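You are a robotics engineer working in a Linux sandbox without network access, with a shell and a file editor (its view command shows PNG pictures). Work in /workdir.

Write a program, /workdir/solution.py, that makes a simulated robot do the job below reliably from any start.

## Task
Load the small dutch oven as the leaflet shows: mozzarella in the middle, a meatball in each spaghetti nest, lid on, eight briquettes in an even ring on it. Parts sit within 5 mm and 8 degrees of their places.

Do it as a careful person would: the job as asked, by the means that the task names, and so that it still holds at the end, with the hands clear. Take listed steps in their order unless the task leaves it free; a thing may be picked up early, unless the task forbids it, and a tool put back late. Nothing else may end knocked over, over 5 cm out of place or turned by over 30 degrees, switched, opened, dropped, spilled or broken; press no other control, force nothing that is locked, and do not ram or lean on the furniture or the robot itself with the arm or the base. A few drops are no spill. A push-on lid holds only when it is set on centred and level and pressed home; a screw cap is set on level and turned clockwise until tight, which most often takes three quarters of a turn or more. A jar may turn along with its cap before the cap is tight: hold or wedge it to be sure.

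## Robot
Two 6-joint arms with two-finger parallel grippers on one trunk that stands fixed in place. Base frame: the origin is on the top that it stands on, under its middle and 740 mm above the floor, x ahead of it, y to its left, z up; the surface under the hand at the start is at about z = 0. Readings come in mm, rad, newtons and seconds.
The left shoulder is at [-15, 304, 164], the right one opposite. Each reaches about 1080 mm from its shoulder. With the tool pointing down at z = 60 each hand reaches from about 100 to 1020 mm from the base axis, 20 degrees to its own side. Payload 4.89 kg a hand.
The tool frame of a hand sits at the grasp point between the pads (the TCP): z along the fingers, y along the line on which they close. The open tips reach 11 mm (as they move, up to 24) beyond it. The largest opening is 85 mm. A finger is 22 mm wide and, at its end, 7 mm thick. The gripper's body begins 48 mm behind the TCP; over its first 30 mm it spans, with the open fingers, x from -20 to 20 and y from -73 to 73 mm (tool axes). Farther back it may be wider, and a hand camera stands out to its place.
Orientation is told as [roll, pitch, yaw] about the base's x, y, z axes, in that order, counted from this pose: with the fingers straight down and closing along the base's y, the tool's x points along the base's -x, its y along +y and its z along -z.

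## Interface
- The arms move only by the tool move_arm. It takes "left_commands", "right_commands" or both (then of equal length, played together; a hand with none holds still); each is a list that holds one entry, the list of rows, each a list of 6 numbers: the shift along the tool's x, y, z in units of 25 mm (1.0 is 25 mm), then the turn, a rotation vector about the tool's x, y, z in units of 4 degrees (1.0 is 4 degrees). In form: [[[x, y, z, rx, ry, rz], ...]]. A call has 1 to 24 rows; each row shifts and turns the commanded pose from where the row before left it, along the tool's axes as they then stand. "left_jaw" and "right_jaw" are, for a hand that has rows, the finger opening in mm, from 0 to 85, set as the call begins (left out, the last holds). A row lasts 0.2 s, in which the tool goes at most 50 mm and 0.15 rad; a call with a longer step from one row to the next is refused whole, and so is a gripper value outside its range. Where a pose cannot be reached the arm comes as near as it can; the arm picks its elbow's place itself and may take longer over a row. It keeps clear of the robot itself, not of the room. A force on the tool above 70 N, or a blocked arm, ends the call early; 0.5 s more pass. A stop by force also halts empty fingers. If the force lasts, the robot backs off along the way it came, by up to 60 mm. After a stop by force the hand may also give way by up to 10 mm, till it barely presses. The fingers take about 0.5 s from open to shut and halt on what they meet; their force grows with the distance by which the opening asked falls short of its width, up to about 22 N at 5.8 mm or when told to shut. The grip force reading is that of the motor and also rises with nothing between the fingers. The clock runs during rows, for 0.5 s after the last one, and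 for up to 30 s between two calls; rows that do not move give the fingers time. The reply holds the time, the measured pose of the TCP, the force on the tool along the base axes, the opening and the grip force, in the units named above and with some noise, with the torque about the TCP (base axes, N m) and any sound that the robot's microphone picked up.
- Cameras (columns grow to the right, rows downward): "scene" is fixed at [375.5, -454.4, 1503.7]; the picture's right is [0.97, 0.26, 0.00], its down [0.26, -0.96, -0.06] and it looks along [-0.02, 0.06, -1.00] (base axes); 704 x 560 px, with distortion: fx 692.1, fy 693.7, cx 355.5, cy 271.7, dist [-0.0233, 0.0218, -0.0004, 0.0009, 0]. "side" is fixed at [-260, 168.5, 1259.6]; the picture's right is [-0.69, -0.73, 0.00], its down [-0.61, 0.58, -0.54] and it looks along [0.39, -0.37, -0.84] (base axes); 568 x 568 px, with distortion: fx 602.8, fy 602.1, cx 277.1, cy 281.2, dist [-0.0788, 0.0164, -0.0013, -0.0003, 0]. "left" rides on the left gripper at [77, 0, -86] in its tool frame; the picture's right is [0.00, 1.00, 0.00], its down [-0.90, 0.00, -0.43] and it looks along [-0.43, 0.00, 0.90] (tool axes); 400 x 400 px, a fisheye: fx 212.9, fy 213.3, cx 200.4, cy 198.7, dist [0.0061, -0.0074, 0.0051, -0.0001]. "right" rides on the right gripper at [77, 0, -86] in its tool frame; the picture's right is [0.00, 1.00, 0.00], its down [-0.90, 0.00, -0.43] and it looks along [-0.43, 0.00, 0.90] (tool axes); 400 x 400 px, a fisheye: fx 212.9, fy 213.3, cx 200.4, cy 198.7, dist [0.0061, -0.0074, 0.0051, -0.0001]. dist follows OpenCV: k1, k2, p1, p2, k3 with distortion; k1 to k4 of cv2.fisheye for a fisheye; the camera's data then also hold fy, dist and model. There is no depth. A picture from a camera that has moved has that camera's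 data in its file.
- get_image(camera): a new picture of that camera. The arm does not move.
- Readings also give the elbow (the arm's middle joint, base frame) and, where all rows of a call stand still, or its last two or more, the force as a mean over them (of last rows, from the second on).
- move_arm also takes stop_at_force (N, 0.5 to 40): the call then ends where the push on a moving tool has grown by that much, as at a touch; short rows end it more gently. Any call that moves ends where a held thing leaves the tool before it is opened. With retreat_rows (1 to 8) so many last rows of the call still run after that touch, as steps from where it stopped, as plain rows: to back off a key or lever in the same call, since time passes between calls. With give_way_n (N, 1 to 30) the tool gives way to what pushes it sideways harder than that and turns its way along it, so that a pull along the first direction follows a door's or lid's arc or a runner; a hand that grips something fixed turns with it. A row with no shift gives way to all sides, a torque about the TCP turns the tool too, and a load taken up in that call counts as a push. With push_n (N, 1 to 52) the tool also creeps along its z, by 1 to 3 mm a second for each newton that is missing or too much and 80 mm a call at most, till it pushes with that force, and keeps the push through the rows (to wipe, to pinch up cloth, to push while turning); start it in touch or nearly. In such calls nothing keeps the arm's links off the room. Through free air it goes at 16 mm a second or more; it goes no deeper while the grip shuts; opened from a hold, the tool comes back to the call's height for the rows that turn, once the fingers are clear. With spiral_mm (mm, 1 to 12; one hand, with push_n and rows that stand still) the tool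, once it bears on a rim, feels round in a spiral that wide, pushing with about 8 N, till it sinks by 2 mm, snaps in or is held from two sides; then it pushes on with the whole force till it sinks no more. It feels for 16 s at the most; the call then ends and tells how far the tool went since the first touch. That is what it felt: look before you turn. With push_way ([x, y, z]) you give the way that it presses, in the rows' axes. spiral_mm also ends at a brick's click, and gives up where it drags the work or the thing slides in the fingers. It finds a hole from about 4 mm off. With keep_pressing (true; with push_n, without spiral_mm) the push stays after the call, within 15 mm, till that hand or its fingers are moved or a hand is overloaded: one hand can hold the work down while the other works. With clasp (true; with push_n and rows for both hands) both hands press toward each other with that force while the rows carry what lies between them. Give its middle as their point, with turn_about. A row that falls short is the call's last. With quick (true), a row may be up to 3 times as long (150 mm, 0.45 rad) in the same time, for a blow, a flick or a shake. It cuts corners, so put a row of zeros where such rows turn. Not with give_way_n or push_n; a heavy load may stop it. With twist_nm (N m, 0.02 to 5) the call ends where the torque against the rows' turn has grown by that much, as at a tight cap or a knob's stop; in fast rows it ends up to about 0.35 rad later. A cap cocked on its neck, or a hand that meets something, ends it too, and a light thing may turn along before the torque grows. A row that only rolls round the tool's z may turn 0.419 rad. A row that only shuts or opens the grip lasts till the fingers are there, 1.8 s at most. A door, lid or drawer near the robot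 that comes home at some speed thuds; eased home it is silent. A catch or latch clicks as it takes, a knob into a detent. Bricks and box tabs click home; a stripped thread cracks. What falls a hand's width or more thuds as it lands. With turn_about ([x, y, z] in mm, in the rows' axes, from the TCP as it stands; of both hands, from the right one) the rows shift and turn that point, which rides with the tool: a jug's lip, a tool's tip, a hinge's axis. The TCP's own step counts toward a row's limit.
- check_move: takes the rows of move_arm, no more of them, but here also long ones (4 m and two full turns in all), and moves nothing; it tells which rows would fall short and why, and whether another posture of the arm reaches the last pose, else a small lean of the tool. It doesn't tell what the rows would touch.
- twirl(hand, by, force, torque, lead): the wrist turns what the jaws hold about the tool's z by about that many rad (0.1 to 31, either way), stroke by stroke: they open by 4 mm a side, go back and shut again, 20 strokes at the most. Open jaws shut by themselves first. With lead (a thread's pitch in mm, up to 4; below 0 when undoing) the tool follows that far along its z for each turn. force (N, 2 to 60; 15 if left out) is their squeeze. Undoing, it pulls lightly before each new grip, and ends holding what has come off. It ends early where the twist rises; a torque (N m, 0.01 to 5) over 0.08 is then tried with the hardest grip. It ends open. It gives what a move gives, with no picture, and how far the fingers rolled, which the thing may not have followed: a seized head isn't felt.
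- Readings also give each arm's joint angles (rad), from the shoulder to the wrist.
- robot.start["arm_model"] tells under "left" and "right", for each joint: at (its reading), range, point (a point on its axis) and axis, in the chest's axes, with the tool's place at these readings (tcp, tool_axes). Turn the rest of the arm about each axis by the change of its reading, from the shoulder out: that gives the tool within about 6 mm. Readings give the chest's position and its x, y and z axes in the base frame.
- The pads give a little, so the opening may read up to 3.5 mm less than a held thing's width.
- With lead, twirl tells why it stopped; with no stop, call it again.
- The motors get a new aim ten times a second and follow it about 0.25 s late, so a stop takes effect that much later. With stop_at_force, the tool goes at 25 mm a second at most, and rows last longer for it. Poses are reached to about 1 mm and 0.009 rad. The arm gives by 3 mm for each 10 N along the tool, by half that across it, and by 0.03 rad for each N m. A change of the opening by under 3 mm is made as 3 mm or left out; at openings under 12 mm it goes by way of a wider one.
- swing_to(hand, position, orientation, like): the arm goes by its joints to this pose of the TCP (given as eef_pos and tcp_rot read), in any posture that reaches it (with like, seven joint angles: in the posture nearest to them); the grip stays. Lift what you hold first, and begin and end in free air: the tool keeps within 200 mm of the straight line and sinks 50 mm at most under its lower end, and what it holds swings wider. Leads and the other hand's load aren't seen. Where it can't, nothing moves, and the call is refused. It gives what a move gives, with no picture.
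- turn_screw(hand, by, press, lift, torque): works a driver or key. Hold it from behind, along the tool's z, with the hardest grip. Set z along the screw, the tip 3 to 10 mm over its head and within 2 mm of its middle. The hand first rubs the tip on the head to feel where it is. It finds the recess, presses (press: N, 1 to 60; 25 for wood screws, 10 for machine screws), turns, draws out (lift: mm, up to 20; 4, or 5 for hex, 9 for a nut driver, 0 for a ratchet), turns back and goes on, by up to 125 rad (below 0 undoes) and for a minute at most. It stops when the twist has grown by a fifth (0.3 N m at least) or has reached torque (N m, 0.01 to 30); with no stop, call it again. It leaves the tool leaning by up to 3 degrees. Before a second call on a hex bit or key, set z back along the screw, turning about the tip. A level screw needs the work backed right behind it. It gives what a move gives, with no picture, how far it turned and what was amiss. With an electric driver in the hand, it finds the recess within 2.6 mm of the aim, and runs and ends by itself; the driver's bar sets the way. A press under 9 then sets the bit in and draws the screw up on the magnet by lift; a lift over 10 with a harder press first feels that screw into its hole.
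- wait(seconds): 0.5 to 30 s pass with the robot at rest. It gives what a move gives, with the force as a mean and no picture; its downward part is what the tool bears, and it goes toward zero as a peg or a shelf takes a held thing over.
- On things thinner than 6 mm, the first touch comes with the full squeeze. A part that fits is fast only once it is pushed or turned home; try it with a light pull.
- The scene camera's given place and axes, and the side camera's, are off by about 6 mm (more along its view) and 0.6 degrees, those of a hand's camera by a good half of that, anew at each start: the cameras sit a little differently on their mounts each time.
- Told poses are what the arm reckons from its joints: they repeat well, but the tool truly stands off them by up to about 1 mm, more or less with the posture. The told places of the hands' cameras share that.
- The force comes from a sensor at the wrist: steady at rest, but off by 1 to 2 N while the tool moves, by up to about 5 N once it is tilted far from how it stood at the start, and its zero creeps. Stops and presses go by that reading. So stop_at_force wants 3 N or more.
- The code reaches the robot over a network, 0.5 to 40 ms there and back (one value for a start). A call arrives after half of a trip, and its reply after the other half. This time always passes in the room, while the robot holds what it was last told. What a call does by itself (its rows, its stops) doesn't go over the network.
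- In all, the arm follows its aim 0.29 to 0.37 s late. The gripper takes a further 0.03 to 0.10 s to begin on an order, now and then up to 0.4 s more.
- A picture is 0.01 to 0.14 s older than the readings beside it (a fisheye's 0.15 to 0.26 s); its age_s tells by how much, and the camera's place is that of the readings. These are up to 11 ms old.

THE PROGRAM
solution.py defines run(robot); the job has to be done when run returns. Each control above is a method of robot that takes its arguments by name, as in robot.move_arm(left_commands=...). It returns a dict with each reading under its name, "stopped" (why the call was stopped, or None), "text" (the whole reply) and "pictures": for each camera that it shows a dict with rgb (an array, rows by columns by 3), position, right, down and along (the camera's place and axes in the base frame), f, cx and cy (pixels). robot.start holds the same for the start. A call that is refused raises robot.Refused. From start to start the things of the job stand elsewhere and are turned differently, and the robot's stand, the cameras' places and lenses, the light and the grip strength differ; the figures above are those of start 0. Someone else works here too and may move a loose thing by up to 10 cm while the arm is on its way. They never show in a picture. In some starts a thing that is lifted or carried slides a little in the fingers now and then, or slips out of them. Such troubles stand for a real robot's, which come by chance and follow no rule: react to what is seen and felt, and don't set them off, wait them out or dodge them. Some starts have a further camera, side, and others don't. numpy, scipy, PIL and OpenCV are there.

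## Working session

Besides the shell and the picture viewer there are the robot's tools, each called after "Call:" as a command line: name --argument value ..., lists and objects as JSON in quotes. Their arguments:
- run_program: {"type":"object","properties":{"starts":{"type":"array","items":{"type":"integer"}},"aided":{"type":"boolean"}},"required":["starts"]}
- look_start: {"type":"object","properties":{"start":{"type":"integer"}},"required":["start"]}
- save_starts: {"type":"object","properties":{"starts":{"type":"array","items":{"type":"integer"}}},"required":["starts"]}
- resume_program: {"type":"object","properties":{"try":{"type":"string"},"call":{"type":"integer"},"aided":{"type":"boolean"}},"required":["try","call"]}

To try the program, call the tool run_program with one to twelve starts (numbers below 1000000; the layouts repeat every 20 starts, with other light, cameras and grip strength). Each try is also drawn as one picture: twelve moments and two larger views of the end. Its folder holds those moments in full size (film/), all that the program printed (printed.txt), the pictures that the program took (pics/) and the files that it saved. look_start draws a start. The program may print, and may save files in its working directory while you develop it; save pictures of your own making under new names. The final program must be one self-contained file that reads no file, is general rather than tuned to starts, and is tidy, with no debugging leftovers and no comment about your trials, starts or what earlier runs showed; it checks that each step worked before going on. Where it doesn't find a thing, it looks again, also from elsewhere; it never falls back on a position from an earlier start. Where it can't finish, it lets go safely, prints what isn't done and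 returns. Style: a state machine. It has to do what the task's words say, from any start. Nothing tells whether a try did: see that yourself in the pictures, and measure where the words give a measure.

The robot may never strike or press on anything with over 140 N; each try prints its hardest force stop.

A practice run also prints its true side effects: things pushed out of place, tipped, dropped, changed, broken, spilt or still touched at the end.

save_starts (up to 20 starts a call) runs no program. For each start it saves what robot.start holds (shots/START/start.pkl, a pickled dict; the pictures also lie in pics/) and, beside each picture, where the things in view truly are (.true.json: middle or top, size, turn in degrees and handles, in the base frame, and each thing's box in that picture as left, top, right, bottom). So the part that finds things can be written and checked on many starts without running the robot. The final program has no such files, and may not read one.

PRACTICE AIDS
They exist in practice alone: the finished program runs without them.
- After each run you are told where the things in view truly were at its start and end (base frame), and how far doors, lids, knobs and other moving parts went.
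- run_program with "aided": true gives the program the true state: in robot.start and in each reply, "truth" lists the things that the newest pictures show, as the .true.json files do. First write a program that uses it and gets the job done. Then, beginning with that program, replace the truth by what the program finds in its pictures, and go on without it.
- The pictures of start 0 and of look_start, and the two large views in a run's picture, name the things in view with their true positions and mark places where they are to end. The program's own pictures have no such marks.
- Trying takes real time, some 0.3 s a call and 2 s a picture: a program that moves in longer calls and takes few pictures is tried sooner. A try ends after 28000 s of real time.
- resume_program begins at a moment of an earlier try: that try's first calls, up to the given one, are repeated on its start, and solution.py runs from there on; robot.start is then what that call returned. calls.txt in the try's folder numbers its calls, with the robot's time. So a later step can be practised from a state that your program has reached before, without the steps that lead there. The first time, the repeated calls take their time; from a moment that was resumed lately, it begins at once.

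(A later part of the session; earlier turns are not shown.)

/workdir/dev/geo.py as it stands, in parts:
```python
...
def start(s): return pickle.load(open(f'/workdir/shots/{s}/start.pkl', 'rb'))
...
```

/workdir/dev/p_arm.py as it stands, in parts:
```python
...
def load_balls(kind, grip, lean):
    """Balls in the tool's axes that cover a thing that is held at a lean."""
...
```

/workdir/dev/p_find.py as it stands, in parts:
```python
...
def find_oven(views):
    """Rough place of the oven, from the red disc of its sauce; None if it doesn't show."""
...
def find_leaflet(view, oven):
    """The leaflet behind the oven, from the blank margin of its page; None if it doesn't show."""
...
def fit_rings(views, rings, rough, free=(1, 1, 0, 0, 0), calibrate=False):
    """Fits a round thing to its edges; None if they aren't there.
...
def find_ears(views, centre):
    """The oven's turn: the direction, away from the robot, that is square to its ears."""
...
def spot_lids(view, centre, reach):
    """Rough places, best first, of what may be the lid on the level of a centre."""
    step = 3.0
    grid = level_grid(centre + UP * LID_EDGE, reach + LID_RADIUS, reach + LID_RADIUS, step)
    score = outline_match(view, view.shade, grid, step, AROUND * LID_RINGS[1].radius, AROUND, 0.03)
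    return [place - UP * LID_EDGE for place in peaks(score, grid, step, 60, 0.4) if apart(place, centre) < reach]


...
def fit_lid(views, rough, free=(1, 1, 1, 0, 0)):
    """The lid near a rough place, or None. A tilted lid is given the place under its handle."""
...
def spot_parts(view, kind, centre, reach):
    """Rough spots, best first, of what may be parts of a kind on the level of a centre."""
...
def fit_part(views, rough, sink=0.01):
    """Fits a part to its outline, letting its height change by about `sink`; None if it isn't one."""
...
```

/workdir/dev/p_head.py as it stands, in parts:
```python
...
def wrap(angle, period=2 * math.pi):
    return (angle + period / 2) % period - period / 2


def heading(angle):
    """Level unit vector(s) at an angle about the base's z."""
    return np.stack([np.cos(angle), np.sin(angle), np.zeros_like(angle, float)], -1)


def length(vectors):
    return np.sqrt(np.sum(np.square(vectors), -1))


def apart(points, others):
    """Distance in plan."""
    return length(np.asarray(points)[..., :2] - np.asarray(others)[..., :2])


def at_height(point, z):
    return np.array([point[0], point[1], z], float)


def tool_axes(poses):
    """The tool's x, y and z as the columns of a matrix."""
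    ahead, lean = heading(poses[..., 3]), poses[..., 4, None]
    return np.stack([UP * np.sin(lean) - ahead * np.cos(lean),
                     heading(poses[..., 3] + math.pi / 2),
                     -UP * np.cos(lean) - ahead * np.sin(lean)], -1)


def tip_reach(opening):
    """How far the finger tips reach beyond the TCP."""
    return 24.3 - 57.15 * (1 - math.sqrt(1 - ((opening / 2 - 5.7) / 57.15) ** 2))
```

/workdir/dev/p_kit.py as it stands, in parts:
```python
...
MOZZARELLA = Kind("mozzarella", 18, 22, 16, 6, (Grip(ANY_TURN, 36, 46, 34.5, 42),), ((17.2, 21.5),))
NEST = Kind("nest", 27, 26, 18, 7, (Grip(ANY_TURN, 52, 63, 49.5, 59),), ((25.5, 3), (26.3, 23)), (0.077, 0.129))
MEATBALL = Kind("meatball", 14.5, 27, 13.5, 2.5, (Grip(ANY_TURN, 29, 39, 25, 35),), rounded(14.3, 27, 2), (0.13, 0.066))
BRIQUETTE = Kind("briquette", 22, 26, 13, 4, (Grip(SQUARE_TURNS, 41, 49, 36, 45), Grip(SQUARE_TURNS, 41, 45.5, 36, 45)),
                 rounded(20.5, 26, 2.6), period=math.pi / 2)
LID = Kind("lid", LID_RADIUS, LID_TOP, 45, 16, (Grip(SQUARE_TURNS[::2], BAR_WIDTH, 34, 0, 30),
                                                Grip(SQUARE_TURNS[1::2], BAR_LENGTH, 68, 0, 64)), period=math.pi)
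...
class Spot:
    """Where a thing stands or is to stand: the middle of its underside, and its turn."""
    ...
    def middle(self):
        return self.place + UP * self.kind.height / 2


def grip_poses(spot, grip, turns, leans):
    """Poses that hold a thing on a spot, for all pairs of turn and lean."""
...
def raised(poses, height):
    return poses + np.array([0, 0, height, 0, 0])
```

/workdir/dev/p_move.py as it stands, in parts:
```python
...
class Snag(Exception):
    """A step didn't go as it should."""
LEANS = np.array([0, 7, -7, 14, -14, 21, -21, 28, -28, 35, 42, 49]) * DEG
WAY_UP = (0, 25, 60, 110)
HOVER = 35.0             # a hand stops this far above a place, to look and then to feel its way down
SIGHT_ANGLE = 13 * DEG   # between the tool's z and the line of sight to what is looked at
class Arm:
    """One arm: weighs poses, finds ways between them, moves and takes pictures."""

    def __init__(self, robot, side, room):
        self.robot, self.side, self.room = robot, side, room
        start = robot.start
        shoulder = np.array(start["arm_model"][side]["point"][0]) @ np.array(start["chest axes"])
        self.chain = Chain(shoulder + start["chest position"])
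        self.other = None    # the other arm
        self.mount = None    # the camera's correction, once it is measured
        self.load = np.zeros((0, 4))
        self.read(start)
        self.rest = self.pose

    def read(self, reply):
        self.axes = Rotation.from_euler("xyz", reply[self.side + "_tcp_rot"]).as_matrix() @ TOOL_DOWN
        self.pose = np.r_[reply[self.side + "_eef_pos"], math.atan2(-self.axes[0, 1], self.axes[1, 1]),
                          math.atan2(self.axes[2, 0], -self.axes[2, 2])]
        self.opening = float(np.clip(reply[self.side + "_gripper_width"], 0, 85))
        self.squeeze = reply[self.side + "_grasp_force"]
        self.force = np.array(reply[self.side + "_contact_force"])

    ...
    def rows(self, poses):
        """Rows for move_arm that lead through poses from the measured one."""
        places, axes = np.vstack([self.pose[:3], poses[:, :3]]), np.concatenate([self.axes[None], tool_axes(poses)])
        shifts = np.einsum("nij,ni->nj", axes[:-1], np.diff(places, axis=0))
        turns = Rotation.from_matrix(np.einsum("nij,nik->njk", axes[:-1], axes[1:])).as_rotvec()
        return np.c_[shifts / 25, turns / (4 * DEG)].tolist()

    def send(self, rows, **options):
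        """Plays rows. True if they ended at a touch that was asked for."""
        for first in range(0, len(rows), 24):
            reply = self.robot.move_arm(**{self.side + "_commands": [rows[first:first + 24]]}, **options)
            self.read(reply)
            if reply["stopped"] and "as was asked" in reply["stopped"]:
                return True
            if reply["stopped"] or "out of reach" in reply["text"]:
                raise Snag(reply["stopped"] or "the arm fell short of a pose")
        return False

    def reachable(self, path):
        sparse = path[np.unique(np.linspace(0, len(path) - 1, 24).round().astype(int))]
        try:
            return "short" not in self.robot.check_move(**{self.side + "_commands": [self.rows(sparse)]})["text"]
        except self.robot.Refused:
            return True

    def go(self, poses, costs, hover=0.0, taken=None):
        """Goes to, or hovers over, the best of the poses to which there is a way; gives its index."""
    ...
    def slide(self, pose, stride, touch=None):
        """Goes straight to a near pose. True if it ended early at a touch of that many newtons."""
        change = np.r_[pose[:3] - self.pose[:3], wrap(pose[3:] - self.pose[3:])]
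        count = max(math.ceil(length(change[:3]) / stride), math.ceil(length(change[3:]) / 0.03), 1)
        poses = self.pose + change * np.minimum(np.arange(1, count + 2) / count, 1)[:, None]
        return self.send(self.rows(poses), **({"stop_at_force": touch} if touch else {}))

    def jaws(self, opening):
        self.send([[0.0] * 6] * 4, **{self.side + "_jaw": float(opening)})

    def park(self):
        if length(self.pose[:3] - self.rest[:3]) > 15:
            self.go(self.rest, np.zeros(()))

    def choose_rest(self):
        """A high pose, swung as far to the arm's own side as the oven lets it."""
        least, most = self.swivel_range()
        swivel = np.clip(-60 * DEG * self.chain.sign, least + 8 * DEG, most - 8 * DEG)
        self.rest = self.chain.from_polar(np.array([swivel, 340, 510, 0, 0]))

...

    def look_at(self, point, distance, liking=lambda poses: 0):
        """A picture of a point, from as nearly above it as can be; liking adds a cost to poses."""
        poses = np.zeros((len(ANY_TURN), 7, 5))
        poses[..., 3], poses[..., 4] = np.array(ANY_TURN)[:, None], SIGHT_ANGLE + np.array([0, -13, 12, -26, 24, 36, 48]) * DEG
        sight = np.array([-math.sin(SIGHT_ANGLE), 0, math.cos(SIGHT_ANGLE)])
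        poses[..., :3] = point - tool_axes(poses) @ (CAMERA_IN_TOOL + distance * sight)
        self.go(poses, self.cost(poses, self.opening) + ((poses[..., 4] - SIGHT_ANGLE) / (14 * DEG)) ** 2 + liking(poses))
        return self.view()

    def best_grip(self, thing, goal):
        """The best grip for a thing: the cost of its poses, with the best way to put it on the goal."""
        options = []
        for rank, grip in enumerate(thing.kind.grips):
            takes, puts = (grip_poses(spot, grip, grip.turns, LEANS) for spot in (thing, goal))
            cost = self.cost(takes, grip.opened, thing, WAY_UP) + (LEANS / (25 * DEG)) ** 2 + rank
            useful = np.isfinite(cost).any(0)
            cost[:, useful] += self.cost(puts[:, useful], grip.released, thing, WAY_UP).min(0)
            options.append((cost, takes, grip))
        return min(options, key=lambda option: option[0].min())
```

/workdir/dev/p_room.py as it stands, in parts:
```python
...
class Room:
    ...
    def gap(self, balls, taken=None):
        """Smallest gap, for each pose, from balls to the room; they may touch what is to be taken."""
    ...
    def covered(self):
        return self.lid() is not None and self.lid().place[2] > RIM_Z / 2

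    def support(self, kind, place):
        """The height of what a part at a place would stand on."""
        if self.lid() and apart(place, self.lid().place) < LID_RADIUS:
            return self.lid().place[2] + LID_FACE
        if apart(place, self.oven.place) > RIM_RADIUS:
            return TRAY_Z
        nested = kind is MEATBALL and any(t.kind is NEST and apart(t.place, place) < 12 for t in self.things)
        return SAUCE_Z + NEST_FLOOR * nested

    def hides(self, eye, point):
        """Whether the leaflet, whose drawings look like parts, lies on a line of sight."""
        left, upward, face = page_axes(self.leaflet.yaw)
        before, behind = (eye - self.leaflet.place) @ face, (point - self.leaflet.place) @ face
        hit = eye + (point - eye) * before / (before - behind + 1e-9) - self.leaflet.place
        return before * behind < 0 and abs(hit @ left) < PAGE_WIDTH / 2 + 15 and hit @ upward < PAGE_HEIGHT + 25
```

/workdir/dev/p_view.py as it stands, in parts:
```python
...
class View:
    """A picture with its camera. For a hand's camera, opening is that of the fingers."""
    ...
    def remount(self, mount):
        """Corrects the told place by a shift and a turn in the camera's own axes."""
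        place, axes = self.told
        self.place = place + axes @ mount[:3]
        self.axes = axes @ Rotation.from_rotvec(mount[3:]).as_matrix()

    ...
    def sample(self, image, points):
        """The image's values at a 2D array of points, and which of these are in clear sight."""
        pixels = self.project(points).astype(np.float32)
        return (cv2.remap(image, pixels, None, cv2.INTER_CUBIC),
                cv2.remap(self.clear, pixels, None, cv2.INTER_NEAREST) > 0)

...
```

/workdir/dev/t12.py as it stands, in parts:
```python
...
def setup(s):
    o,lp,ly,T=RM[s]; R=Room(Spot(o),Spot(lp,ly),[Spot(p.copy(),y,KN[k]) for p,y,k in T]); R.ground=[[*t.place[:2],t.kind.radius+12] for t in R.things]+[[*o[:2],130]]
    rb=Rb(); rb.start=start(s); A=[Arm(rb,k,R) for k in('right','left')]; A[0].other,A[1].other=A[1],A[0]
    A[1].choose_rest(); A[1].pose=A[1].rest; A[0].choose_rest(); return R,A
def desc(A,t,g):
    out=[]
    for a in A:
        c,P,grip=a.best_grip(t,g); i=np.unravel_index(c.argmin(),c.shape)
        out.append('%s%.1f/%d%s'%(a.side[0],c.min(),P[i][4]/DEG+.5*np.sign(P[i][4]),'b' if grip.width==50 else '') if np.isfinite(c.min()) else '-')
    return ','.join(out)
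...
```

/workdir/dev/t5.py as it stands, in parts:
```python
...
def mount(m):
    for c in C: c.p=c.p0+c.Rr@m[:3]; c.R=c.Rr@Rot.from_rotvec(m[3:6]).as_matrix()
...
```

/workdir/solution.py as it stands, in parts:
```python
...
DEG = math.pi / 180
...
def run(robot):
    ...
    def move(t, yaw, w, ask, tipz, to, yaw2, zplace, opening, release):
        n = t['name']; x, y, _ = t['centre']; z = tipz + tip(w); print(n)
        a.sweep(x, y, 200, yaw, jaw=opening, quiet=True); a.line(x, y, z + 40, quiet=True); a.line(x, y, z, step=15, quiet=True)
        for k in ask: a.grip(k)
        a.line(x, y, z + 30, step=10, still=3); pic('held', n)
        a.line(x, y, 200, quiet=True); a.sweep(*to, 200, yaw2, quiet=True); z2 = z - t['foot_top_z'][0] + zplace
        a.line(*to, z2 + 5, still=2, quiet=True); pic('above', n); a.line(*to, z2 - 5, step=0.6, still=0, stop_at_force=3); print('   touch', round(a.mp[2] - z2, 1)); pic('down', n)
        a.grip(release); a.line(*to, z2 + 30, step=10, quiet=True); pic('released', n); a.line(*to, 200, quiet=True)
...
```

```bash
cd /workdir/dev && python - <<'EOF'
def sub(f,a,b,n=1):
    s=open(f).read(); assert a in s,(f,a); open(f,'w').write(s.replace(a,b) if n==0 else s.replace(a,b,n))
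f='p_move.py'
s=open(f).read()
i=s.index('    def look_at('); j=s.index('    def best_grip(')
s=s[:i]+'''    def lookouts(self, point, distance):
        """Poses that show a point from about a distance, with their costs. Nearly above it is best,
        and a side from which it has just been seen is avoided."""
        yaws, slants, farther = np.meshgrid(ANY_TURN, np.array([0, -13, 12, -26, 24, 36, 48]) * DEG, [1, 1.2, 1.5])
        poses = np.zeros((*yaws.shape, 5))
        poses[..., 3], poses[..., 4] = yaws, SIGHT_ANGLE + slants
        sight = distance * farther[..., None] * [-math.sin(SIGHT_ANGLE), 0, math.cos(SIGHT_ANGLE)]
        poses[..., :3] = point - np.einsum("...ij,...j->...i", tool_axes(poses), CAMERA_IN_TOOL + sight)
        costs = self.cost(poses, self.opening) + (slants / (14 * DEG)) ** 2 + 6 * (farther - 1)
        for seen, yaw in self.looks:
            costs += (apart(seen, point) < 30) * 3 * np.exp(-(wrap(yaws - yaw) / (60 * DEG)) ** 2)
        return poses, costs

    def look_at(self, point, distance):
        self.go(*self.lookouts(point, distance))
        self.looks.append((point, self.pose[3]))
        return self.view()

'''+s[j:]
s=s.replace('''        self.load = np.zeros((0, 4))
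''','''        self.load = NO_LOAD
        self.looks = []      # what it has looked at since its last grip, and at which yaw
''')
s=s.replace('''WAY_UP = (0,''','''NO_LOAD = np.zeros((0, 4))
WAY_UP = (0,''')
s=s.replace('''    def jaws(self, opening):
        self.send([[0.0] * 6] * 4, **{self.side + "_jaw": float(opening)})

    def park(self):
        if length(self.pose[:3] - self.rest[:3]) > 15:
            self.go(self.rest, np.zeros(()))
''','''    def rise(self, height):
        self.slide(raised(self.pose, height), 10)

    def jaws(self, opening):
        self.send([[0.0] * 6] * 4, **{self.side + "_jaw": float(opening)})

    def holds(self, grip):
        return grip.shut + 0.3 < self.opening and abs(self.opening - grip.width) < 5

    def park(self):
        if length(self.pose[:3] - self.rest[:3]) > 15:
            self.choose_rest()
            self.go(self.rest, np.zeros(()))
''')
s=s.rstrip()+'''

    def best_drag(self, lid, goal):
        """The best way to pull the lid towards the leaflet by its rim: a cost that includes
        the grip afterwards, the pose of the shut fingers inside the rim, and the shift."""
        options, home = [(np.inf, None, None)], lid.place
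        others = replace(self.room, things=[thing for thing in self.room.things if thing is not lid])
        rim = np.c_[AROUND[::3] * (LID_RADIUS - 8), np.full(len(AROUND[::3]), 8)]
        for way in ANY_TURN:
            poses = np.zeros((5, 4, 5))
            poses[..., 3], poses[..., 4] = way + np.arange(-60, 61, 30)[:, None] * DEG, np.array([0, 14, 25, 35]) * DEG
            poses[..., :3] = home + heading(way) * (LID_RINGS[0].radius - 21) - tool_axes(poses)[..., 2] * tip_reach(0)
            poses[..., 2] += LID_FACE + 3 + 11 * np.sin(poses[..., 4])
            cost = self.cost(poses, 0, None, WAY_UP) + (poses[..., 4] / (35 * DEG)) ** 2
            for shift in heading(way) * np.arange(35, 180, 35)[:, None]:
                lid.place = home + shift
                lifted = rim + np.c_[lid.place + UP * np.array([[24], [60], [95]]), np.zeros(3)][:, None]
                if (np.isinf(cost).all() or others.gap(lifted).min() < 10
                        or apart(lid.place, self.chain.shoulder) < LID_RADIUS + 90
                        or apart(lid.place, others.leaflet.place) > apart(home, others.leaflet.place)):
                    break
                cost = np.maximum(cost, self.cost(poses + np.r_[shift, 0, 0], 0, None, WAY_UP))
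                options.append((cost.min() / 3 + length(shift) / 150 + self.best_grip(lid, goal)[0].min(),
                                poses[np.unravel_index(cost.argmin(), cost.shape)], shift))
            lid.place = home
        return min(options, key=lambda option: option[0])


'''
open(f,'w').write(s)

f='p_room.py'
s=open(f).read()
i=s.index('    def support('); j=s.index('    def hides(')
s=s[:i]+'''    def on_oven(self, spot):
        return apart(spot.place, self.oven.place) < RIM_RADIUS

    def stand(self, kind, place, yaw=0.0):
        """The spot of a small part that stands on whatever there is at a place."""
        z, brim, lid = TRAY_Z, 0.0, self.lid()
        if lid and apart(place, lid.place) < LID_RADIUS:
            z, brim = lid.place[2] + LID_FACE, lid.place[2] + LID_FACE + 7
        elif kind is MEATBALL and (nest := self.nearest(NEST, place, 12)):
            z, brim = nest.place[2] + NEST_FLOOR, nest.place[2] + NEST.height + 1
        elif apart(place, self.oven.place) < RIM_RADIUS:
            z = SAUCE_Z
        return Spot(at_height(place, z), yaw, kind, brim)

    def nearest(self, kind, place, reach):
        near = [thing for thing in self.things if thing.kind is kind and apart(thing.place, place) < reach]
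        return min(near, key=lambda thing: apart(thing.place, place), default=None)

    def add(self, thing):
        self.things.append(thing)
        self.ground.append([*thing.place[:2], thing.kind.radius + 12])

'''+s[j:]
open(f,'w').write(s)
EOF
cat > p_job.py <<'EOF'
# ---------------------------------------------------------------- the job

class State(Enum):
    SURVEY = auto()    # find the oven and the leaflet
    INSPECT = auto()   # look at the oven and take up the first step that isn't done
    SEARCH = auto()    # look round for the thing that the step needs
    APPROACH = auto()  # choose the thing and the arm, and look closely
    DRAG = auto()      # pull the lid to where its handle can be taken
    PICK = auto()
    PLACE = auto()
    RECOVER = auto()   # get clear after a snag
    FINISH = auto()
    END = auto()


PLAN = ([(MOZZARELLA, 0, 0)]
        + [(kind, NEST_RING, turn * DEG) for kind in (NEST, MEATBALL) for turn in (0, 120, 240)]
        + [(LID, 0, 90 * DEG)]
        + [(BRIQUETTE, BRIQUETTE_RING, turn * DEG) for turn in (225, 180, 270, 135, 315, 90, 0, 45)])
LID_STEP = 7
MOST_TRIES, MOST_SNAGS = 8, 30
TIGHT, LOOSE = (2.5, 4 * DEG), (4.2, 6.5 * DEG)


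class Job:
    def __init__(self, robot):
        self.robot, self.room = robot, Room()
        self.arm, other = (Arm(robot, side, self.room) for side in ("right", "left"))
        self.arm.other, other.other = other, self.arm
        self.done = set()        # the steps of the plan that were seen to be done
        self.tries = Counter()
        self.snags = 0
        self.goal = None         # where the thing of the present step is to go
        self.thing = None
        self.close_view = None
        self.held = None         # the grip and the lean, while the thing is in the hand
        self.vacated = []        # spots from which things were taken
        self.troubles = []       # arms and places at which a grip has failed
        self.hints = []          # places at which a thing was lost

    def run(self):
        state = State.SURVEY
        while state is not State.END:
            try:
                state = getattr(self, state.name.lower())()
            except (Snag, self.robot.Refused) as snag:
                print(f"{state.name.lower()}: {snag}")
                self.snags += 1
                state = (State.END if state is State.FINISH else
                         State.FINISH if state is State.SURVEY or self.snags > MOST_SNAGS else State.RECOVER)

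    # ------------------------------------------------------------ states

    def survey(self):
        room, arms = self.room, (self.arm, self.arm.other)
        pictures = self.robot.start["pictures"]
        hands = [View(pictures[arm.side], arm.opening) for arm in arms]
        for _ in range(4):
            place = find_oven(hands + [View(pictures[name]) for name in ("scene", "side") if name in pictures])
            if place is not None:
                hands.sort(key=lambda view: apart(view.place, place))
                room.leaflet = find_leaflet(hands[0], place) or find_leaflet(hands[1], place)
            if room.leaflet:
                break
            for arm in arms:
                arm.rise(70)
            hands, pictures = [arm.view() for arm in arms], self.robot.get_image(camera="scene")["pictures"]
        else:
            raise Snag("the oven and the leaflet don't show")
        fit = fit_rings(hands[:1], OVEN_RINGS, place)
        room.oven = Spot(fit[0] if fit else place)
        room.ground = [[*room.oven.place[:2], 130]] + [[*arm.chain.shoulder[:2], 150] for arm in arms]
        for arm in arms:
            arm.choose_rest()
        return State.INSPECT

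    def inspect(self):
        room = self.room
        self.use(self.arm_to_see(room.oven.place + UP * RIM_Z, 190))
        view = self.arm.look_at(room.oven.place + UP * self.level(), 215)
        if room.covered() and LID_STEP not in self.done:
            self.see_lid(view, room.lid().place, (1, 1, 1, 1, 1))
        elif fit := self.sight_oven(view):
            self.move_oven(fit[0], room.oven.yaw)
        else:
            self.measure_oven()
            return State.INSPECT
        self.scan(view, room.oven.place, RIM_RADIUS)
        return self.next_step()

    def search(self):
        room, kind, visited = self.room, self.goal.kind, []
        kin = [thing.place for thing in room.things if thing.kind in FOOD and kind in FOOD and not room.on_oven(thing)]
        round_oven = [room.oven.place + [x, y, 0] for y in (250, -250, 0, 480, -480) for x in (-120, 120)]
        for distance in (330, 230):
            for point in self.hints[::-1] + kin + round_oven:
                if any(apart(point, place) < 90 and distance == far for place, far in visited):
                    continue
                visited.append((point, distance))
                try:
                    self.arm = self.arm_to_see(at_height(point, 0), distance)
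                    self.arm.other.park()
                    self.scan(self.arm.look_at(at_height(point, 0), distance), point, distance)
                except Snag as snag:
                    print(f"search: {snag}")
                if self.spares():
                    return State.APPROACH
        print(f"No {kind.name} is to be found.")
        return State.FINISH

    def approach(self):
        room = self.room
        if not self.spares():
            return State.SEARCH
        arm, thing = self.choose(self.spares())
        self.use(arm)
        self.close_view = arm.look_at(thing.middle, 230 if thing.kind is LID else 180)
        self.scan(self.close_view, thing.place, 130)
        self.thing = room.nearest(thing.kind, thing.place, 15)
        if self.thing is None:
            self.hints.append(thing.place)
            return State.APPROACH
        awkward = thing.kind is LID and not room.covered() and arm.best_grip(self.thing, self.goal)[0].min() > 5
        return State.DRAG if awkward else State.PICK

    def drag(self):
        arm, lid = self.arm, self.thing
        cost, pose, shift = arm.best_drag(lid, self.goal)
        if cost >= arm.best_grip(lid, self.goal)[0].min():
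            return State.PICK
        arm.jaws(0)
        arm.go(pose, np.zeros(()), HOVER)
        if arm.slide(pose, 5, touch=6):
            raise Snag("the fingers met something on their way to the lid's rim")
        slack = shift / length(shift) * 6
        arm.slide(pose + np.r_[shift + slack, 0, 0], 8)
        lid.place = lid.place + shift
        arm.slide(pose + np.r_[shift, 0, 0], 4)
        arm.rise(HOVER + 25)
        arm.jaws(85)
        return State.APPROACH

    def pick(self):
        arm, thing = self.arm, self.thing
        self.troubles.append((arm, thing.place))
        cost, takes, grip = arm.best_grip(thing, self.goal)
        arm.jaws(grip.opened)
        turn, lean = np.unravel_index(arm.go(takes, cost, HOVER, thing), cost.shape)
        views = [self.close_view, arm.view()]
        seen = fit_lid(views, thing.place) if thing.kind is LID else fit_part(views, thing, sink=3)
        if seen is None or apart(seen.place, thing.place) > 4:
            raise Snag(f"the {thing.kind.name} isn't where it was")
        thing.place = seen.place
        pose = grip_poses(thing, grip, grip.turns, LEANS)[turn, lean]
        if arm.slide(raised(pose, 22), 5, touch=5) or arm.slide(pose, 2.5, touch=5):
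            raise Snag(f"the fingers met something on their way to the {thing.kind.name}")
        arm.jaws(grip.shut)
        if not arm.holds(grip):
            raise Snag(f"the fingers missed the {thing.kind.name}")
        self.troubles.pop()
        self.room.things.remove(thing)
        if not self.room.on_oven(thing):
            self.vacated.append(replace(thing))
        self.held, arm.load, arm.looks = (grip, LEANS[lean]), load_balls(thing.kind, grip, LEANS[lean]), []
        arm.rise(HOVER)
        return State.PLACE

    def place(self):
        arm, goal, (grip, lean) = self.arm, self.goal, self.held
        hover = max(RIM_Z + 25 - goal.place[2], 50) if self.room.on_oven(goal) else HOVER
        for _ in range(2):
            puts = grip_poses(goal, grip, grip.turns, np.array([lean]))[:, 0]
            pose = puts[arm.go(puts, arm.cost(puts, grip.released, None, WAY_UP), hover)]
            if goal.kind is LID or not self.room.on_oven(goal) or self.sight_oven(arm.view()):
                break
            if self.measure_oven() < 3:
                break
        if not arm.holds(grip):
            raise Snag(f"the {goal.kind.name} is no longer in the hand")
        if not arm.slide(raised(pose, 12), 5, touch=5):
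            arm.slide(raised(pose, -0.5), 1, touch=3.5)
        if arm.pose[2] - pose[2] > 12:
            raise Snag(f"the {goal.kind.name} met something above its place")
        self.let_go(grip.released, hover)
        self.room.add(replace(goal))
        return State.INSPECT

    def recover(self):
        arm, room = self.arm, self.room
        arm.read(self.robot.wait(seconds=0.5))
        if self.held and arm.holds(self.held[0]):
            arm.rise(HOVER)
            self.goal = self.free_spot(self.thing.kind)
            return State.PLACE
        lost, place = self.held, at_height(arm.pose, 0)
        self.let_go(min(arm.opening + 8, 85), HOVER if arm.pose[2] < 200 else 0)
        if lost:
            self.hints.append(place)
            self.scan(arm.look_at(place, 330), place, 330)
        return State.INSPECT

    def finish(self):
        arm = self.arm
        missing = Counter(kind.name for step, (kind, _, _) in enumerate(PLAN) if step not in self.done)
        print("Not done: " + ", ".join(f"{count} x {name}" for name, count in missing.items()) if missing
              else "The oven is loaded.")
        if self.held and arm.holds(self.held[0]):
            arm.slide(raised(arm.pose, -arm.pose[2]), 2.5, touch=4)
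            self.let_go(self.held[0].released, HOVER)
        if self.room.oven:
            arm.park()
        return State.END

    # ------------------------------------------------------------ deciding

    def goal_of(self, step):
        (kind, radius, turn), oven = PLAN[step], self.room.oven
        if kind is LID:
            return Spot(oven.place + UP * LID_SEAT, oven.yaw + turn, LID)
        return self.room.stand(kind, oven.place + heading(oven.yaw + turn) * radius, oven.yaw + turn)

    def thing_on(self, step):
        """The thing that sits as a step wants it, if there is one."""
        goal = self.goal_of(step)
        reach, turn = LOOSE if step in self.done or self.tries[step] > 2 else TIGHT
        thing = self.room.nearest(goal.kind, goal.place, 9 if goal.kind is MEATBALL else reach)
        if (thing and abs(thing.place[2] - goal.place[2]) < 4 and thing.tilt < turn
                and not (goal.kind.period and abs(wrap(thing.yaw - goal.yaw, goal.kind.period)) > turn)):
            return thing
        return None

    def next_step(self):
        room = self.room
        hidden = self.done & set(range(LID_STEP)) if room.covered() else set()
        self.done = hidden | {step for step in range(len(PLAN)) if self.thing_on(step)}
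        step = min(set(range(len(PLAN))) - self.done, default=None)
        if step is None or self.tries[step] >= MOST_TRIES:
            return State.FINISH
        self.tries[step] += 1
        self.goal = self.goal_of(step)
        in_the_way = [room.lid()] if room.covered() and step <= LID_STEP else [
            thing for thing in self.strays() if thing.kind is not self.goal.kind
            and apart(thing.place, self.goal.place) < thing.kind.radius + self.goal.kind.radius + 8]
        if in_the_way:
            self.goal = self.free_spot(in_the_way[0].kind)
        return State.APPROACH

    def strays(self):
        """The things in or on the oven that don't sit as they should."""
        placed = [self.thing_on(step) for step in self.done]
        return [thing for thing in self.room.things if self.room.on_oven(thing) and thing not in placed
                and not (self.room.covered() and thing.place[2] < RIM_Z / 2)]

    def spares(self):
        """The things that could be taken to the goal; one that lies astray in the oven comes first."""
        strays = [thing for thing in self.strays() if thing.kind is self.goal.kind]
        if strays or not self.room.on_oven(self.goal):
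            return sorted(strays, key=lambda thing: apart(thing.place, self.goal.place))[:1]
        return [thing for thing in self.room.things if thing.kind is self.goal.kind and not self.room.on_oven(thing)]

    def free_spot(self, kind):
        """A spot off the oven where a thing can be put down."""
        for spot in self.vacated[::-1]:
            if spot.kind is kind and not self.room.nearest(kind, spot.place, 2 * kind.radius):
                return replace(spot)
        raise Snag(f"there is no free spot for the {kind.name}")

    def choose(self, things):
        """The arm and the thing that make the easiest grip."""
        options = []
        for arm in (self.arm, self.arm.other):
            for thing in sorted(things, key=lambda thing: apart(thing.place, self.goal.place)):
                cost = min(arm.best_grip(thing, self.goal)[0].min(), 20) + 2 * (arm is not self.arm)
                cost += 3 * sum(by is arm and apart(place, thing.place) < 15 for by, place in self.troubles)
                if cost < 2.5:
                    return arm, thing
                options.append((cost, arm, thing))
        return min(options, key=lambda option: option[0])[1:]

    def arm_to_see(self, point, distance):
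        for arm in (self.arm, self.arm.other):
            if np.isfinite(arm.lookouts(point, distance)[1]).any():
                return arm
        raise Snag("neither hand can look there")

    # ------------------------------------------------------------ acting

    def use(self, arm):
        self.arm = arm
        arm.other.park()
        if arm.mount is None:
            self.measure_oven()

    def let_go(self, opening, height):
        self.held, self.arm.load = None, NO_LOAD
        self.arm.jaws(opening)
        self.arm.rise(height)
        self.arm.jaws(85)

    # ------------------------------------------------------------ seeing

    def level(self):
        """The height of what shows from above in the middle of the oven."""
        return LID_SEAT + LID_FACE if self.room.covered() else SAUCE_Z

    def fit_oven(self, views, rough, calibrate=False):
        """Fits the oven's rim and sauce, or the lid once that is on."""
        if LID_STEP in self.done:
            return fit_rings(views, LID_RINGS, at_height(rough, LID_SEAT), calibrate=calibrate)
        return fit_rings(views, OVEN_RINGS, at_height(rough, 0), calibrate=calibrate)

    def sight_oven(self, view):
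        """The oven's fit in a view, if it shows where it was."""
        fit = self.fit_oven([view], self.room.oven.place)
        return fit if fit and apart(fit[0], self.room.oven.place) < 3 else None

    def move_oven(self, place, yaw):
        """Notes where the oven stands; what is in it, and a goal on it, go along."""
        room, oven = self.room, self.room.oven
        turn = Rotation.from_rotvec(UP * (yaw - oven.yaw))
        for spot in room.things + ([self.goal] if self.goal else []):
            if room.on_oven(spot):
                spot.place, spot.yaw = at_height(place, 0) + turn.apply(spot.place - oven.place), spot.yaw + yaw - oven.yaw
        oven.place, oven.yaw = at_height(place, 0), yaw
        room.ground[0][:2] = place[:2]

    def measure_oven(self):
        """Measures the oven from several sides, and the camera's mount with it if that isn't
        known yet. Tells how far the oven is from where it was."""
        arm, room, views = self.arm, self.room, []
        calibrate, before = arm.mount is None, room.oven.place
        for distance in (340, 190, 260, 190) if calibrate else (300, 215):
            view = arm.look_at(room.oven.place + UP * (self.level() + RIM_Z) / 2, distance)
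            lids = spot_lids(view, room.oven.place + UP * LID_SEAT, 130)
            guesses = [room.oven.place, *(lids if LID_STEP in self.done else [find_oven([view])])]
            fit = next(filter(None, (self.fit_oven([view], guess) for guess in guesses if guess is not None)), None)
            if fit is None:
                if lids and not room.lid() and self.see_lid(view, lids[0], (1, 1, 1, 1, 1)):
                    return 0
                raise Snag("the oven doesn't show")
            if views and apart(fit[0], room.oven.place) > 10:
                raise Snag("the oven has moved between two looks")
            views.append(view)
            self.move_oven(fit[0], room.oven.yaw)
        fit = self.fit_oven(views, room.oven.place, calibrate)
        if fit is None:
            raise Snag("the looks at the oven don't agree")
        self.move_oven(fit[0], room.oven.yaw + wrap(find_ears(views, fit[0]) - room.oven.yaw, math.pi))
        if calibrate:
            arm.mount = fit[2]
            for view in views[::-1]:
                view.remount(arm.mount)
                self.scan(view, room.oven.place, 480, renew=False)
        return apart(room.oven.place, before)

    def see_lid(self, view, rough, free=(1, 1, 1, 0, 0)):
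        lid = fit_lid([view], rough, free)
        if lid:
            self.room.things = [thing for thing in self.room.things if thing.kind is not LID]
            self.room.add(lid)
        return lid

    def scan(self, view, centre, reach, renew=True):
        """Notes the things that a view shows within reach of a place. To renew is to trust
        the view more than what was known."""
        room = self.room
        if not room.covered() and (renew or not room.lid()):
            lids = [place for place in spot_lids(view, at_height(centre, 0), reach)
                    if apart(place, room.oven.place) > SAUCE_RADIUS + LID_RADIUS - 10 and not room.hides(view.place, place)]
            if not any(self.see_lid(view, place) for place in lids) and (lid := room.nearest(LID, centre, reach / 2)):
                room.things.remove(lid)
        for kind in (*FOOD, BRIQUETTE):
            found = []
            for level in {TRAY_Z, self.level()} if reach > RIM_RADIUS else {self.level()}:
                for rough in spot_parts(view, kind, at_height(centre, level), reach):
                    rough = room.stand(kind, rough.place, rough.yaw)
                    spot = abs(rough.place[2] - level) < 15 and fit_part([view], rough)
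                    if (spot and not room.hides(view.place, spot.middle)
                            and all(apart(spot.place, other.place) > 1.5 * kind.radius for other in found)):
                        found.append(spot)
            for thing in [thing for thing in room.things if thing.kind is kind]:
                again = [spot for spot in found if apart(spot.place, thing.place) < 1.5 * kind.radius]
                gone = apart(thing.place, centre) < reach - 10 and room.shows(view, thing)
                if renew and (again or gone):
                    room.things.remove(thing)
                else:
                    found = [spot for spot in found if spot not in again]
            for spot in found:
                room.add(spot)


def run(robot):
    Job(robot).run()
EOF
python - <<'EOF'
f='/workdir/dev/p_room.py'
s=open(f).read()
s=s.replace('''    def hides(self, eye, point):''','''    def shows(self, view, thing):
        """Whether a view has a good sight of where a thing stands."""
        rim = thing.middle + AROUND[::10] * thing.kind.radius
        share = (view.place[2] - RIM_Z) / (view.place[2] - thing.middle[2])
        through = apart(view.place + (rim - view.place) * share, self.oven.place) < RIM_RADIUS
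        hidden = thing.place[2] < RIM_Z / 2 and (through.any() if self.covered() or not self.on_oven(thing) else not through.all())
        steep = apart(view.place, thing.place) < 0.7 * (view.place[2] - thing.middle[2])
        return steep and not hidden and view.sample(view.clear, rim[None])[1].mean() > 0.8

    def hides(self, eye, point):''')
open(f,'w').write(s)
EOF
cat > t20.py <<'EOF'
from t12 import *
for s in map(int,sys.argv[1:]):
    t0=time.time(); R,A=setup(s); o=R.oven.place; lid=R.lid(); g=Spot(o+UP*LID_SEAT,np.pi/2,LID)
    print(s,'now',desc(A,lid,g)); c,p,sh=A[0].best_drag(lid,g); print('  ',round(c,1),None if p is None else (p[:3],p[3:]/DEG,sh),round(time.time()-t0,1))
    if p is not None: lid.place=lid.place+sh; print('   then',lid.place,desc(A,lid,g))
EOF
python t20.py 0 3 7 9 11 12 17
```

```text
0 now -,-
   6.8 (array([ 327., -656.,   41.]), array([45., 25.]), array([101.,  27.,   0.])) 0.7
   then [ 345. -656.    0.] r4.9/21b,-
3 now -,-
   5.8 (array([ 340., -656.,   41.]), array([45., 25.]), array([101.,  27.,   0.])) 0.8
   then [ 358. -656.    0.] r4.0/28b,-
7 now -,-
   4.0 (array([ 334., -554.,   41.]), array([60., 25.]), array([91., 52.,  0.])) 1.1
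   then [ 352. -550.    0.] r2.4/-21,l5.5/42
9 now -,-
   10.8 (array([ 332., -509.,   40.]), array([60., 35.]), array([35., 61.,  0.])) 0.3
   then [ 321. -528.    0.] r8.5/42b,l7.4/42b
11 now -,-
   9.8 (array([ 311., -651.,   40.]), array([60., 35.]), array([105.,   0.,   0.])) 0.5
   then [ 331. -663.    0.] r7.4/42b,-
12 now r4.2/-28,-
   3.4 (array([ 280., -759.,   41.]), array([30., 25.]), array([91., 52.,  0.])) 2.5
   then [ 294. -750.    0.] r1.9/14,-
17 now r4.8/-28,-
   3.7 (array([ 260., -753.,   41.]), array([30., 25.]), array([91., 52.,  0.])) 2.2
   then [ 274. -744.    0.] r2.2/14,-
```

```bash
cd /workdir/dev && cat > tail.py <<'EOF'


# ================================================================ DEV
import pickle, time, traceback
CHEAT = __CHEAT__
_T = dict(truth=None, log=[], out=open("trace.txt", "w"), job=None, state=None, time=0, n=0)
_K = {'mozz': MOZZARELLA, 'nest': NEST, 'meat': MEATBALL, 'briq': BRIQUETTE, 'lid': LID}
np.set_printoptions(precision=1, suppress=True, linewidth=200)
def _p(*a): print(*a, file=_T['out'], flush=True)
def _true(kind): return [t for t in _T['truth'] or [] if any(n in t['name'] and k is kind for n, k in _K.items())]
def _err(spot):
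    ts = _true(spot.kind)
    if not ts: return '(no truth)'
    t = min(ts, key=lambda t: apart(np.array(t['centre']), spot.place))
    d = spot.place - np.array([*t['centre'][:2], t['foot_top_z'][0]])
    return '%s%s%s' % (d, ' y%.0f' % (wrap(spot.yaw - t['yaw'] * DEG, spot.kind.period) / DEG) if spot.kind.period else '', ' TILT%d' % t['tilt'] if t['tilt'] > 2 else '')
class _Robot:
    def __init__(s, r): s.r = r; s.start = r.start; s.Refused = r.Refused
    def __getattr__(s, name):
        def call(**k):
            rep = getattr(s.r, name)(**k); _T['n'] += 1
            _T['time'] = rep.get('time_s', _T['time'])
            if name == 'get_image':
                _T['truth'] = rep.get('truth'); j = _T['job']; a = j.arm if j.arm.side == k['camera'] else j.arm.other
                _T['log'].append(dict(cam=k['camera'], opening=a.opening, mount=a.mount, truth=_T['truth'], state=_T['state'], n=_T['n'], pose=a.pose.copy(),
                                      oven=j.room.oven and (j.room.oven.place.copy(), j.room.oven.yaw), thing=j.thing and (j.thing.kind.name, j.thing.place.copy(), j.thing.yaw)))
                _p('    pic', len(_T['log']) - 1, 'call', _T['n'], k['camera'], a.pose[:3], a.pose[3:] / DEG)
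            elif name == 'move_arm':
                side = 'left' if 'left_commands' in k else 'right'
                if rep['stopped'] or 'stop_at_force' in k or side + '_jaw' in k and k[side + '_jaw'] < 85 or 'ound' in rep['text']:
                    _p('     ', _T['n'], 'jaw %.1f' % k[side + '_jaw'] if side + '_jaw' in k else 'rows %d' % len(k[side + '_commands'][0]), np.array(rep[side + '_eef_pos']), 'F', np.array(rep[side + '_contact_force']),
                       'w', rep[side + '_gripper_width'], 'g', rep[side + '_grasp_force'], (rep['stopped'] or '')[:70], rep['text'][rep['text'].find('ound') - 1:][:70] if 'ound' in rep['text'] else '')
            elif name == 'check_move' and 'short' in rep['text']: _p('      check:', rep['text'][:200])
            return rep
        return call
def _wrap(name):
    f = getattr(Job, name)
    def g(self):
        _T['state'] = name; t0 = time.process_time()
        _p('%s t=%.0f call=%d %s %s' % (name.upper(), _T['time'], _T['n'], self.arm.side, self.goal.kind.name if self.goal else ''))
        try: return f(self)
        except Snag as e: _p('   SNAG', e); raise
        finally:
            if name in ('approach', 'pick') and self.thing: _p('   thing', self.thing.place, 'q%.2f' % self.thing.match, 'err', _err(self.thing))
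            if name == 'inspect':
                _p('   oven', self.room.oven.place, '%.1f' % (self.room.oven.yaw / DEG), 'done', len(self.done), 'cpu %.1f' % (time.process_time() - t0))
                for t in self.room.things:
                    if self.room.on_oven(t) and (t.place[2] > 50 or not self.room.covered()):
                        gs = min((self.goal_of(s) for s in range(len(PLAN)) if PLAN[s][0] is t.kind), key=lambda g: apart(g.place, t.place))
                        _p('     ', t.kind.name[:4], 'off goal', t.place - gs.place, '%.0f' % (wrap(t.yaw - gs.yaw, t.kind.period) / DEG) if t.kind.period else '', 'q%.2f' % t.match, 'err', _err(t), 'tilt %.1f' % (t.tilt / DEG) if t.tilt else '')
    setattr(Job, name, g)
for _s in State:
    if _s is not State.END: _wrap(_s.name.lower())
_scan = Job.scan
def _scan2(self, view, centre, reach, renew=True):
    _scan(self, view, centre, reach, renew)
    room = self.room
    if 'b' in CHEAT and room.covered() and renew:
        for t in _true(BRIQUETTE):
            p = np.array(t['centre'], float)
            if p[2] > 100:
                room.things = [x for x in room.things if not (x.kind is BRIQUETTE and apart(x.place, p) < 30)]
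                room.add(room.stand(BRIQUETTE, p, t['yaw'] * DEG))
        room.things = [x for x in room.things if not (x.kind is BRIQUETTE and x.place[2] > 100 and x.match < 1)]
    if _T['truth'] is not None and renew:
        for t in room.things:
            ts = _true(t.kind)
            if apart(t.place, centre) < reach and room.shows(view, t) and not any(apart(np.array(x['centre']), t.place) < 10 for x in ts): _p('   GHOST', t.kind.name, t.place, 'q%.2f' % t.match)
    if reach > 200: _p('   known', dict(Counter(t.kind.name[:4] for t in room.things)))
Job.scan = _scan2
_mo = Job.measure_oven
def _mo2(self):
    r = _mo(self); _p('   measured oven', self.room.oven.place, '%.1f' % (self.room.oven.yaw / DEG), 'moved %.1f' % r, 'mount', self.arm.mount is not None and np.r_[self.arm.mount[:3], self.arm.mount[3:] / DEG].round(2).tolist()); return r
Job.measure_oven = _mo2
def run(robot):
    job = _T['job'] = Job(_Robot(robot))
    try: job.run()
    except Exception: _p(traceback.format_exc()); print(traceback.format_exc()[-600:])
    print('time %.0f calls %d pics %d cpu %.0f snags %d' % (_T['time'], _T['n'], len(_T['log']), time.process_time(), job.snags), 'retries', {k: v for k, v in job.tries.items() if v > 1})
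    pickle.dump(_T['log'], open('log.pkl', 'wb'))
EOF
cat > build.sh <<'EOF'
#!/bin/bash
# build.sh [cheat flags | -]  : with an argument adds the dev tail
cd /workdir/dev
cat p_head.py p_view.py p_kit.py p_find.py p_arm.py p_room.py p_move.py p_job.py > /workdir/solution.py
if [ -n "$1" ]; then sed "s/__CHEAT__/'$1'/" tail.py >> /workdir/solution.py; fi
python -m py_compile /workdir/solution.py && wc -l /workdir/solution.py
EOF
chmod +x build.sh && ./build.sh b
```

```text
1448 /workdir/solution.py
```

Call:
run_program --starts '[13]' --aided true

```text
start 13: the program ran to its end; ended at 1019 s after 618 calls; force stops 0; side effects: none; picture: runs/011_start13/film.png
truly, at the start (base frame, mm): small oven lid middle [347.0, -392.0, 26.0], turned 15.0 degrees; mozzarella piece middle [175.0, 284.0, 15.0], turned 80.0 degrees; spaghetti nest middle [243.0, 263.0, 17.0], turned -100.0 degrees; frozen meatball middle [164.0, 225.0, 18.0], turned -100.0 degrees; spaghetti nest middle [228.0, 183.0, 17.0], turned -30.0 degrees; frozen meatball middle [154.0, 166.0, 18.0], turned 0.0 degrees; spaghetti nest middle [213.0, 102.0, 17.0], turned 40.0 degrees; frozen meatball middle [143.0, 107.0, 18.0], turned 100.0 degrees; quick-light briquette middle [463.0, 310.0, 17.0], turned -97.0 degrees; quick-light briquette middle [454.0, 242.0, 17.0], turned -93.0 degrees; quick-light briquette middle [444.0, 175.0, 17.0], turned -100.0 degrees; quick-light briquette middle [434.0, 108.0, 17.0], turned -103.0 degrees; quick-light briquette middle [531.0, 300.0, 17.0], turned -105.0 degrees; quick-light briquette middle [521.0, 233.0, 17.0], turned -104.0 degrees; quick-light briquette middle [511.0, 166.0, 17.0], turned -99.0 degrees; quick-light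 briquette middle [502.0, 98.0, 17.0], turned -105.0 degrees
truly, at the end (base frame, mm): small oven lid middle [363.0, -387.0, 26.0], turned -160.0 degrees; mozzarella piece middle [324.0, -99.0, 44.0], turned 66.0 degrees; spaghetti nest middle [301.0, -147.0, 46.0], turned 20.0 degrees; frozen meatball middle [301.0, -147.0, 58.0], turned -70.0 degrees; spaghetti nest middle [299.0, -56.0, 46.0], turned 54.0 degrees; frozen meatball middle [301.0, -59.0, 58.0], turned 2.0 degrees; spaghetti nest middle [378.0, -100.0, 46.0], turned 102.0 degrees; frozen meatball middle [376.0, -100.0, 58.0], turned 95.0 degrees; quick-light briquette middle [463.0, 310.0, 17.0], turned -97.0 degrees; quick-light briquette middle [454.0, 242.0, 17.0], turned -93.0 degrees; quick-light briquette middle [444.0, 175.0, 17.0], turned -100.0 degrees; quick-light briquette middle [434.0, 108.0, 17.0], turned -103.0 degrees; quick-light briquette middle [531.0, 300.0, 17.0], turned -105.0 degrees; quick-light briquette middle [521.0, 233.0, 17.0], turned -104.0 degrees; quick-light briquette middle [511.0, 166.0, 17.0], turned -99.0 degrees; quick-light briquette middle [502.0, 98.0, 17.0], turned -105.0 degrees
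approach: the oven has moved between two looks
inspect: the oven has moved between two looks
inspect: the oven doesn't show
inspect: the oven has moved between two looks
inspect: the oven has moved between two looks
inspect: the oven has moved between two looks
inspect: the oven has moved between two looks
inspect: the oven doesn't show
inspect: the oven has moved between two looks
inspect: the oven has moved between two looks
inspect: the oven has moved between two looks
inspect: the oven doesn't show
inspect: the oven doesn't show
inspect: the oven has moved between two looks
inspect: the oven has moved between two looks
inspect: the oven has moved between two looks
inspect: the oven has moved between two looks
place: stopped in row 11 (left hand): the held thing left the tool; the commanded pose is now the measured one
place: stopped in row 17 (right hand): the arm was blocked; the commanded pose is now the measured one
place: the lid met something above its place
place: the lid met something above its place
place: the lid met something above its place
place: the lid met something above its place
place: the lid met something above its place
place: the lid met something above its place
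place: the lid met something above its place
place: the lid met something above its place
place: the lid met something above its place
place: the lid met something above its place
place: the lid met something above its place
place: the lid met something above its place
Not done: 1 x lid, 8 x briquette
finish: there is no free way for the left arm
time 1019 calls 618 pics 101 cpu 47 snags 32 retries {0: 2, 2: 3, 7: 5}
```

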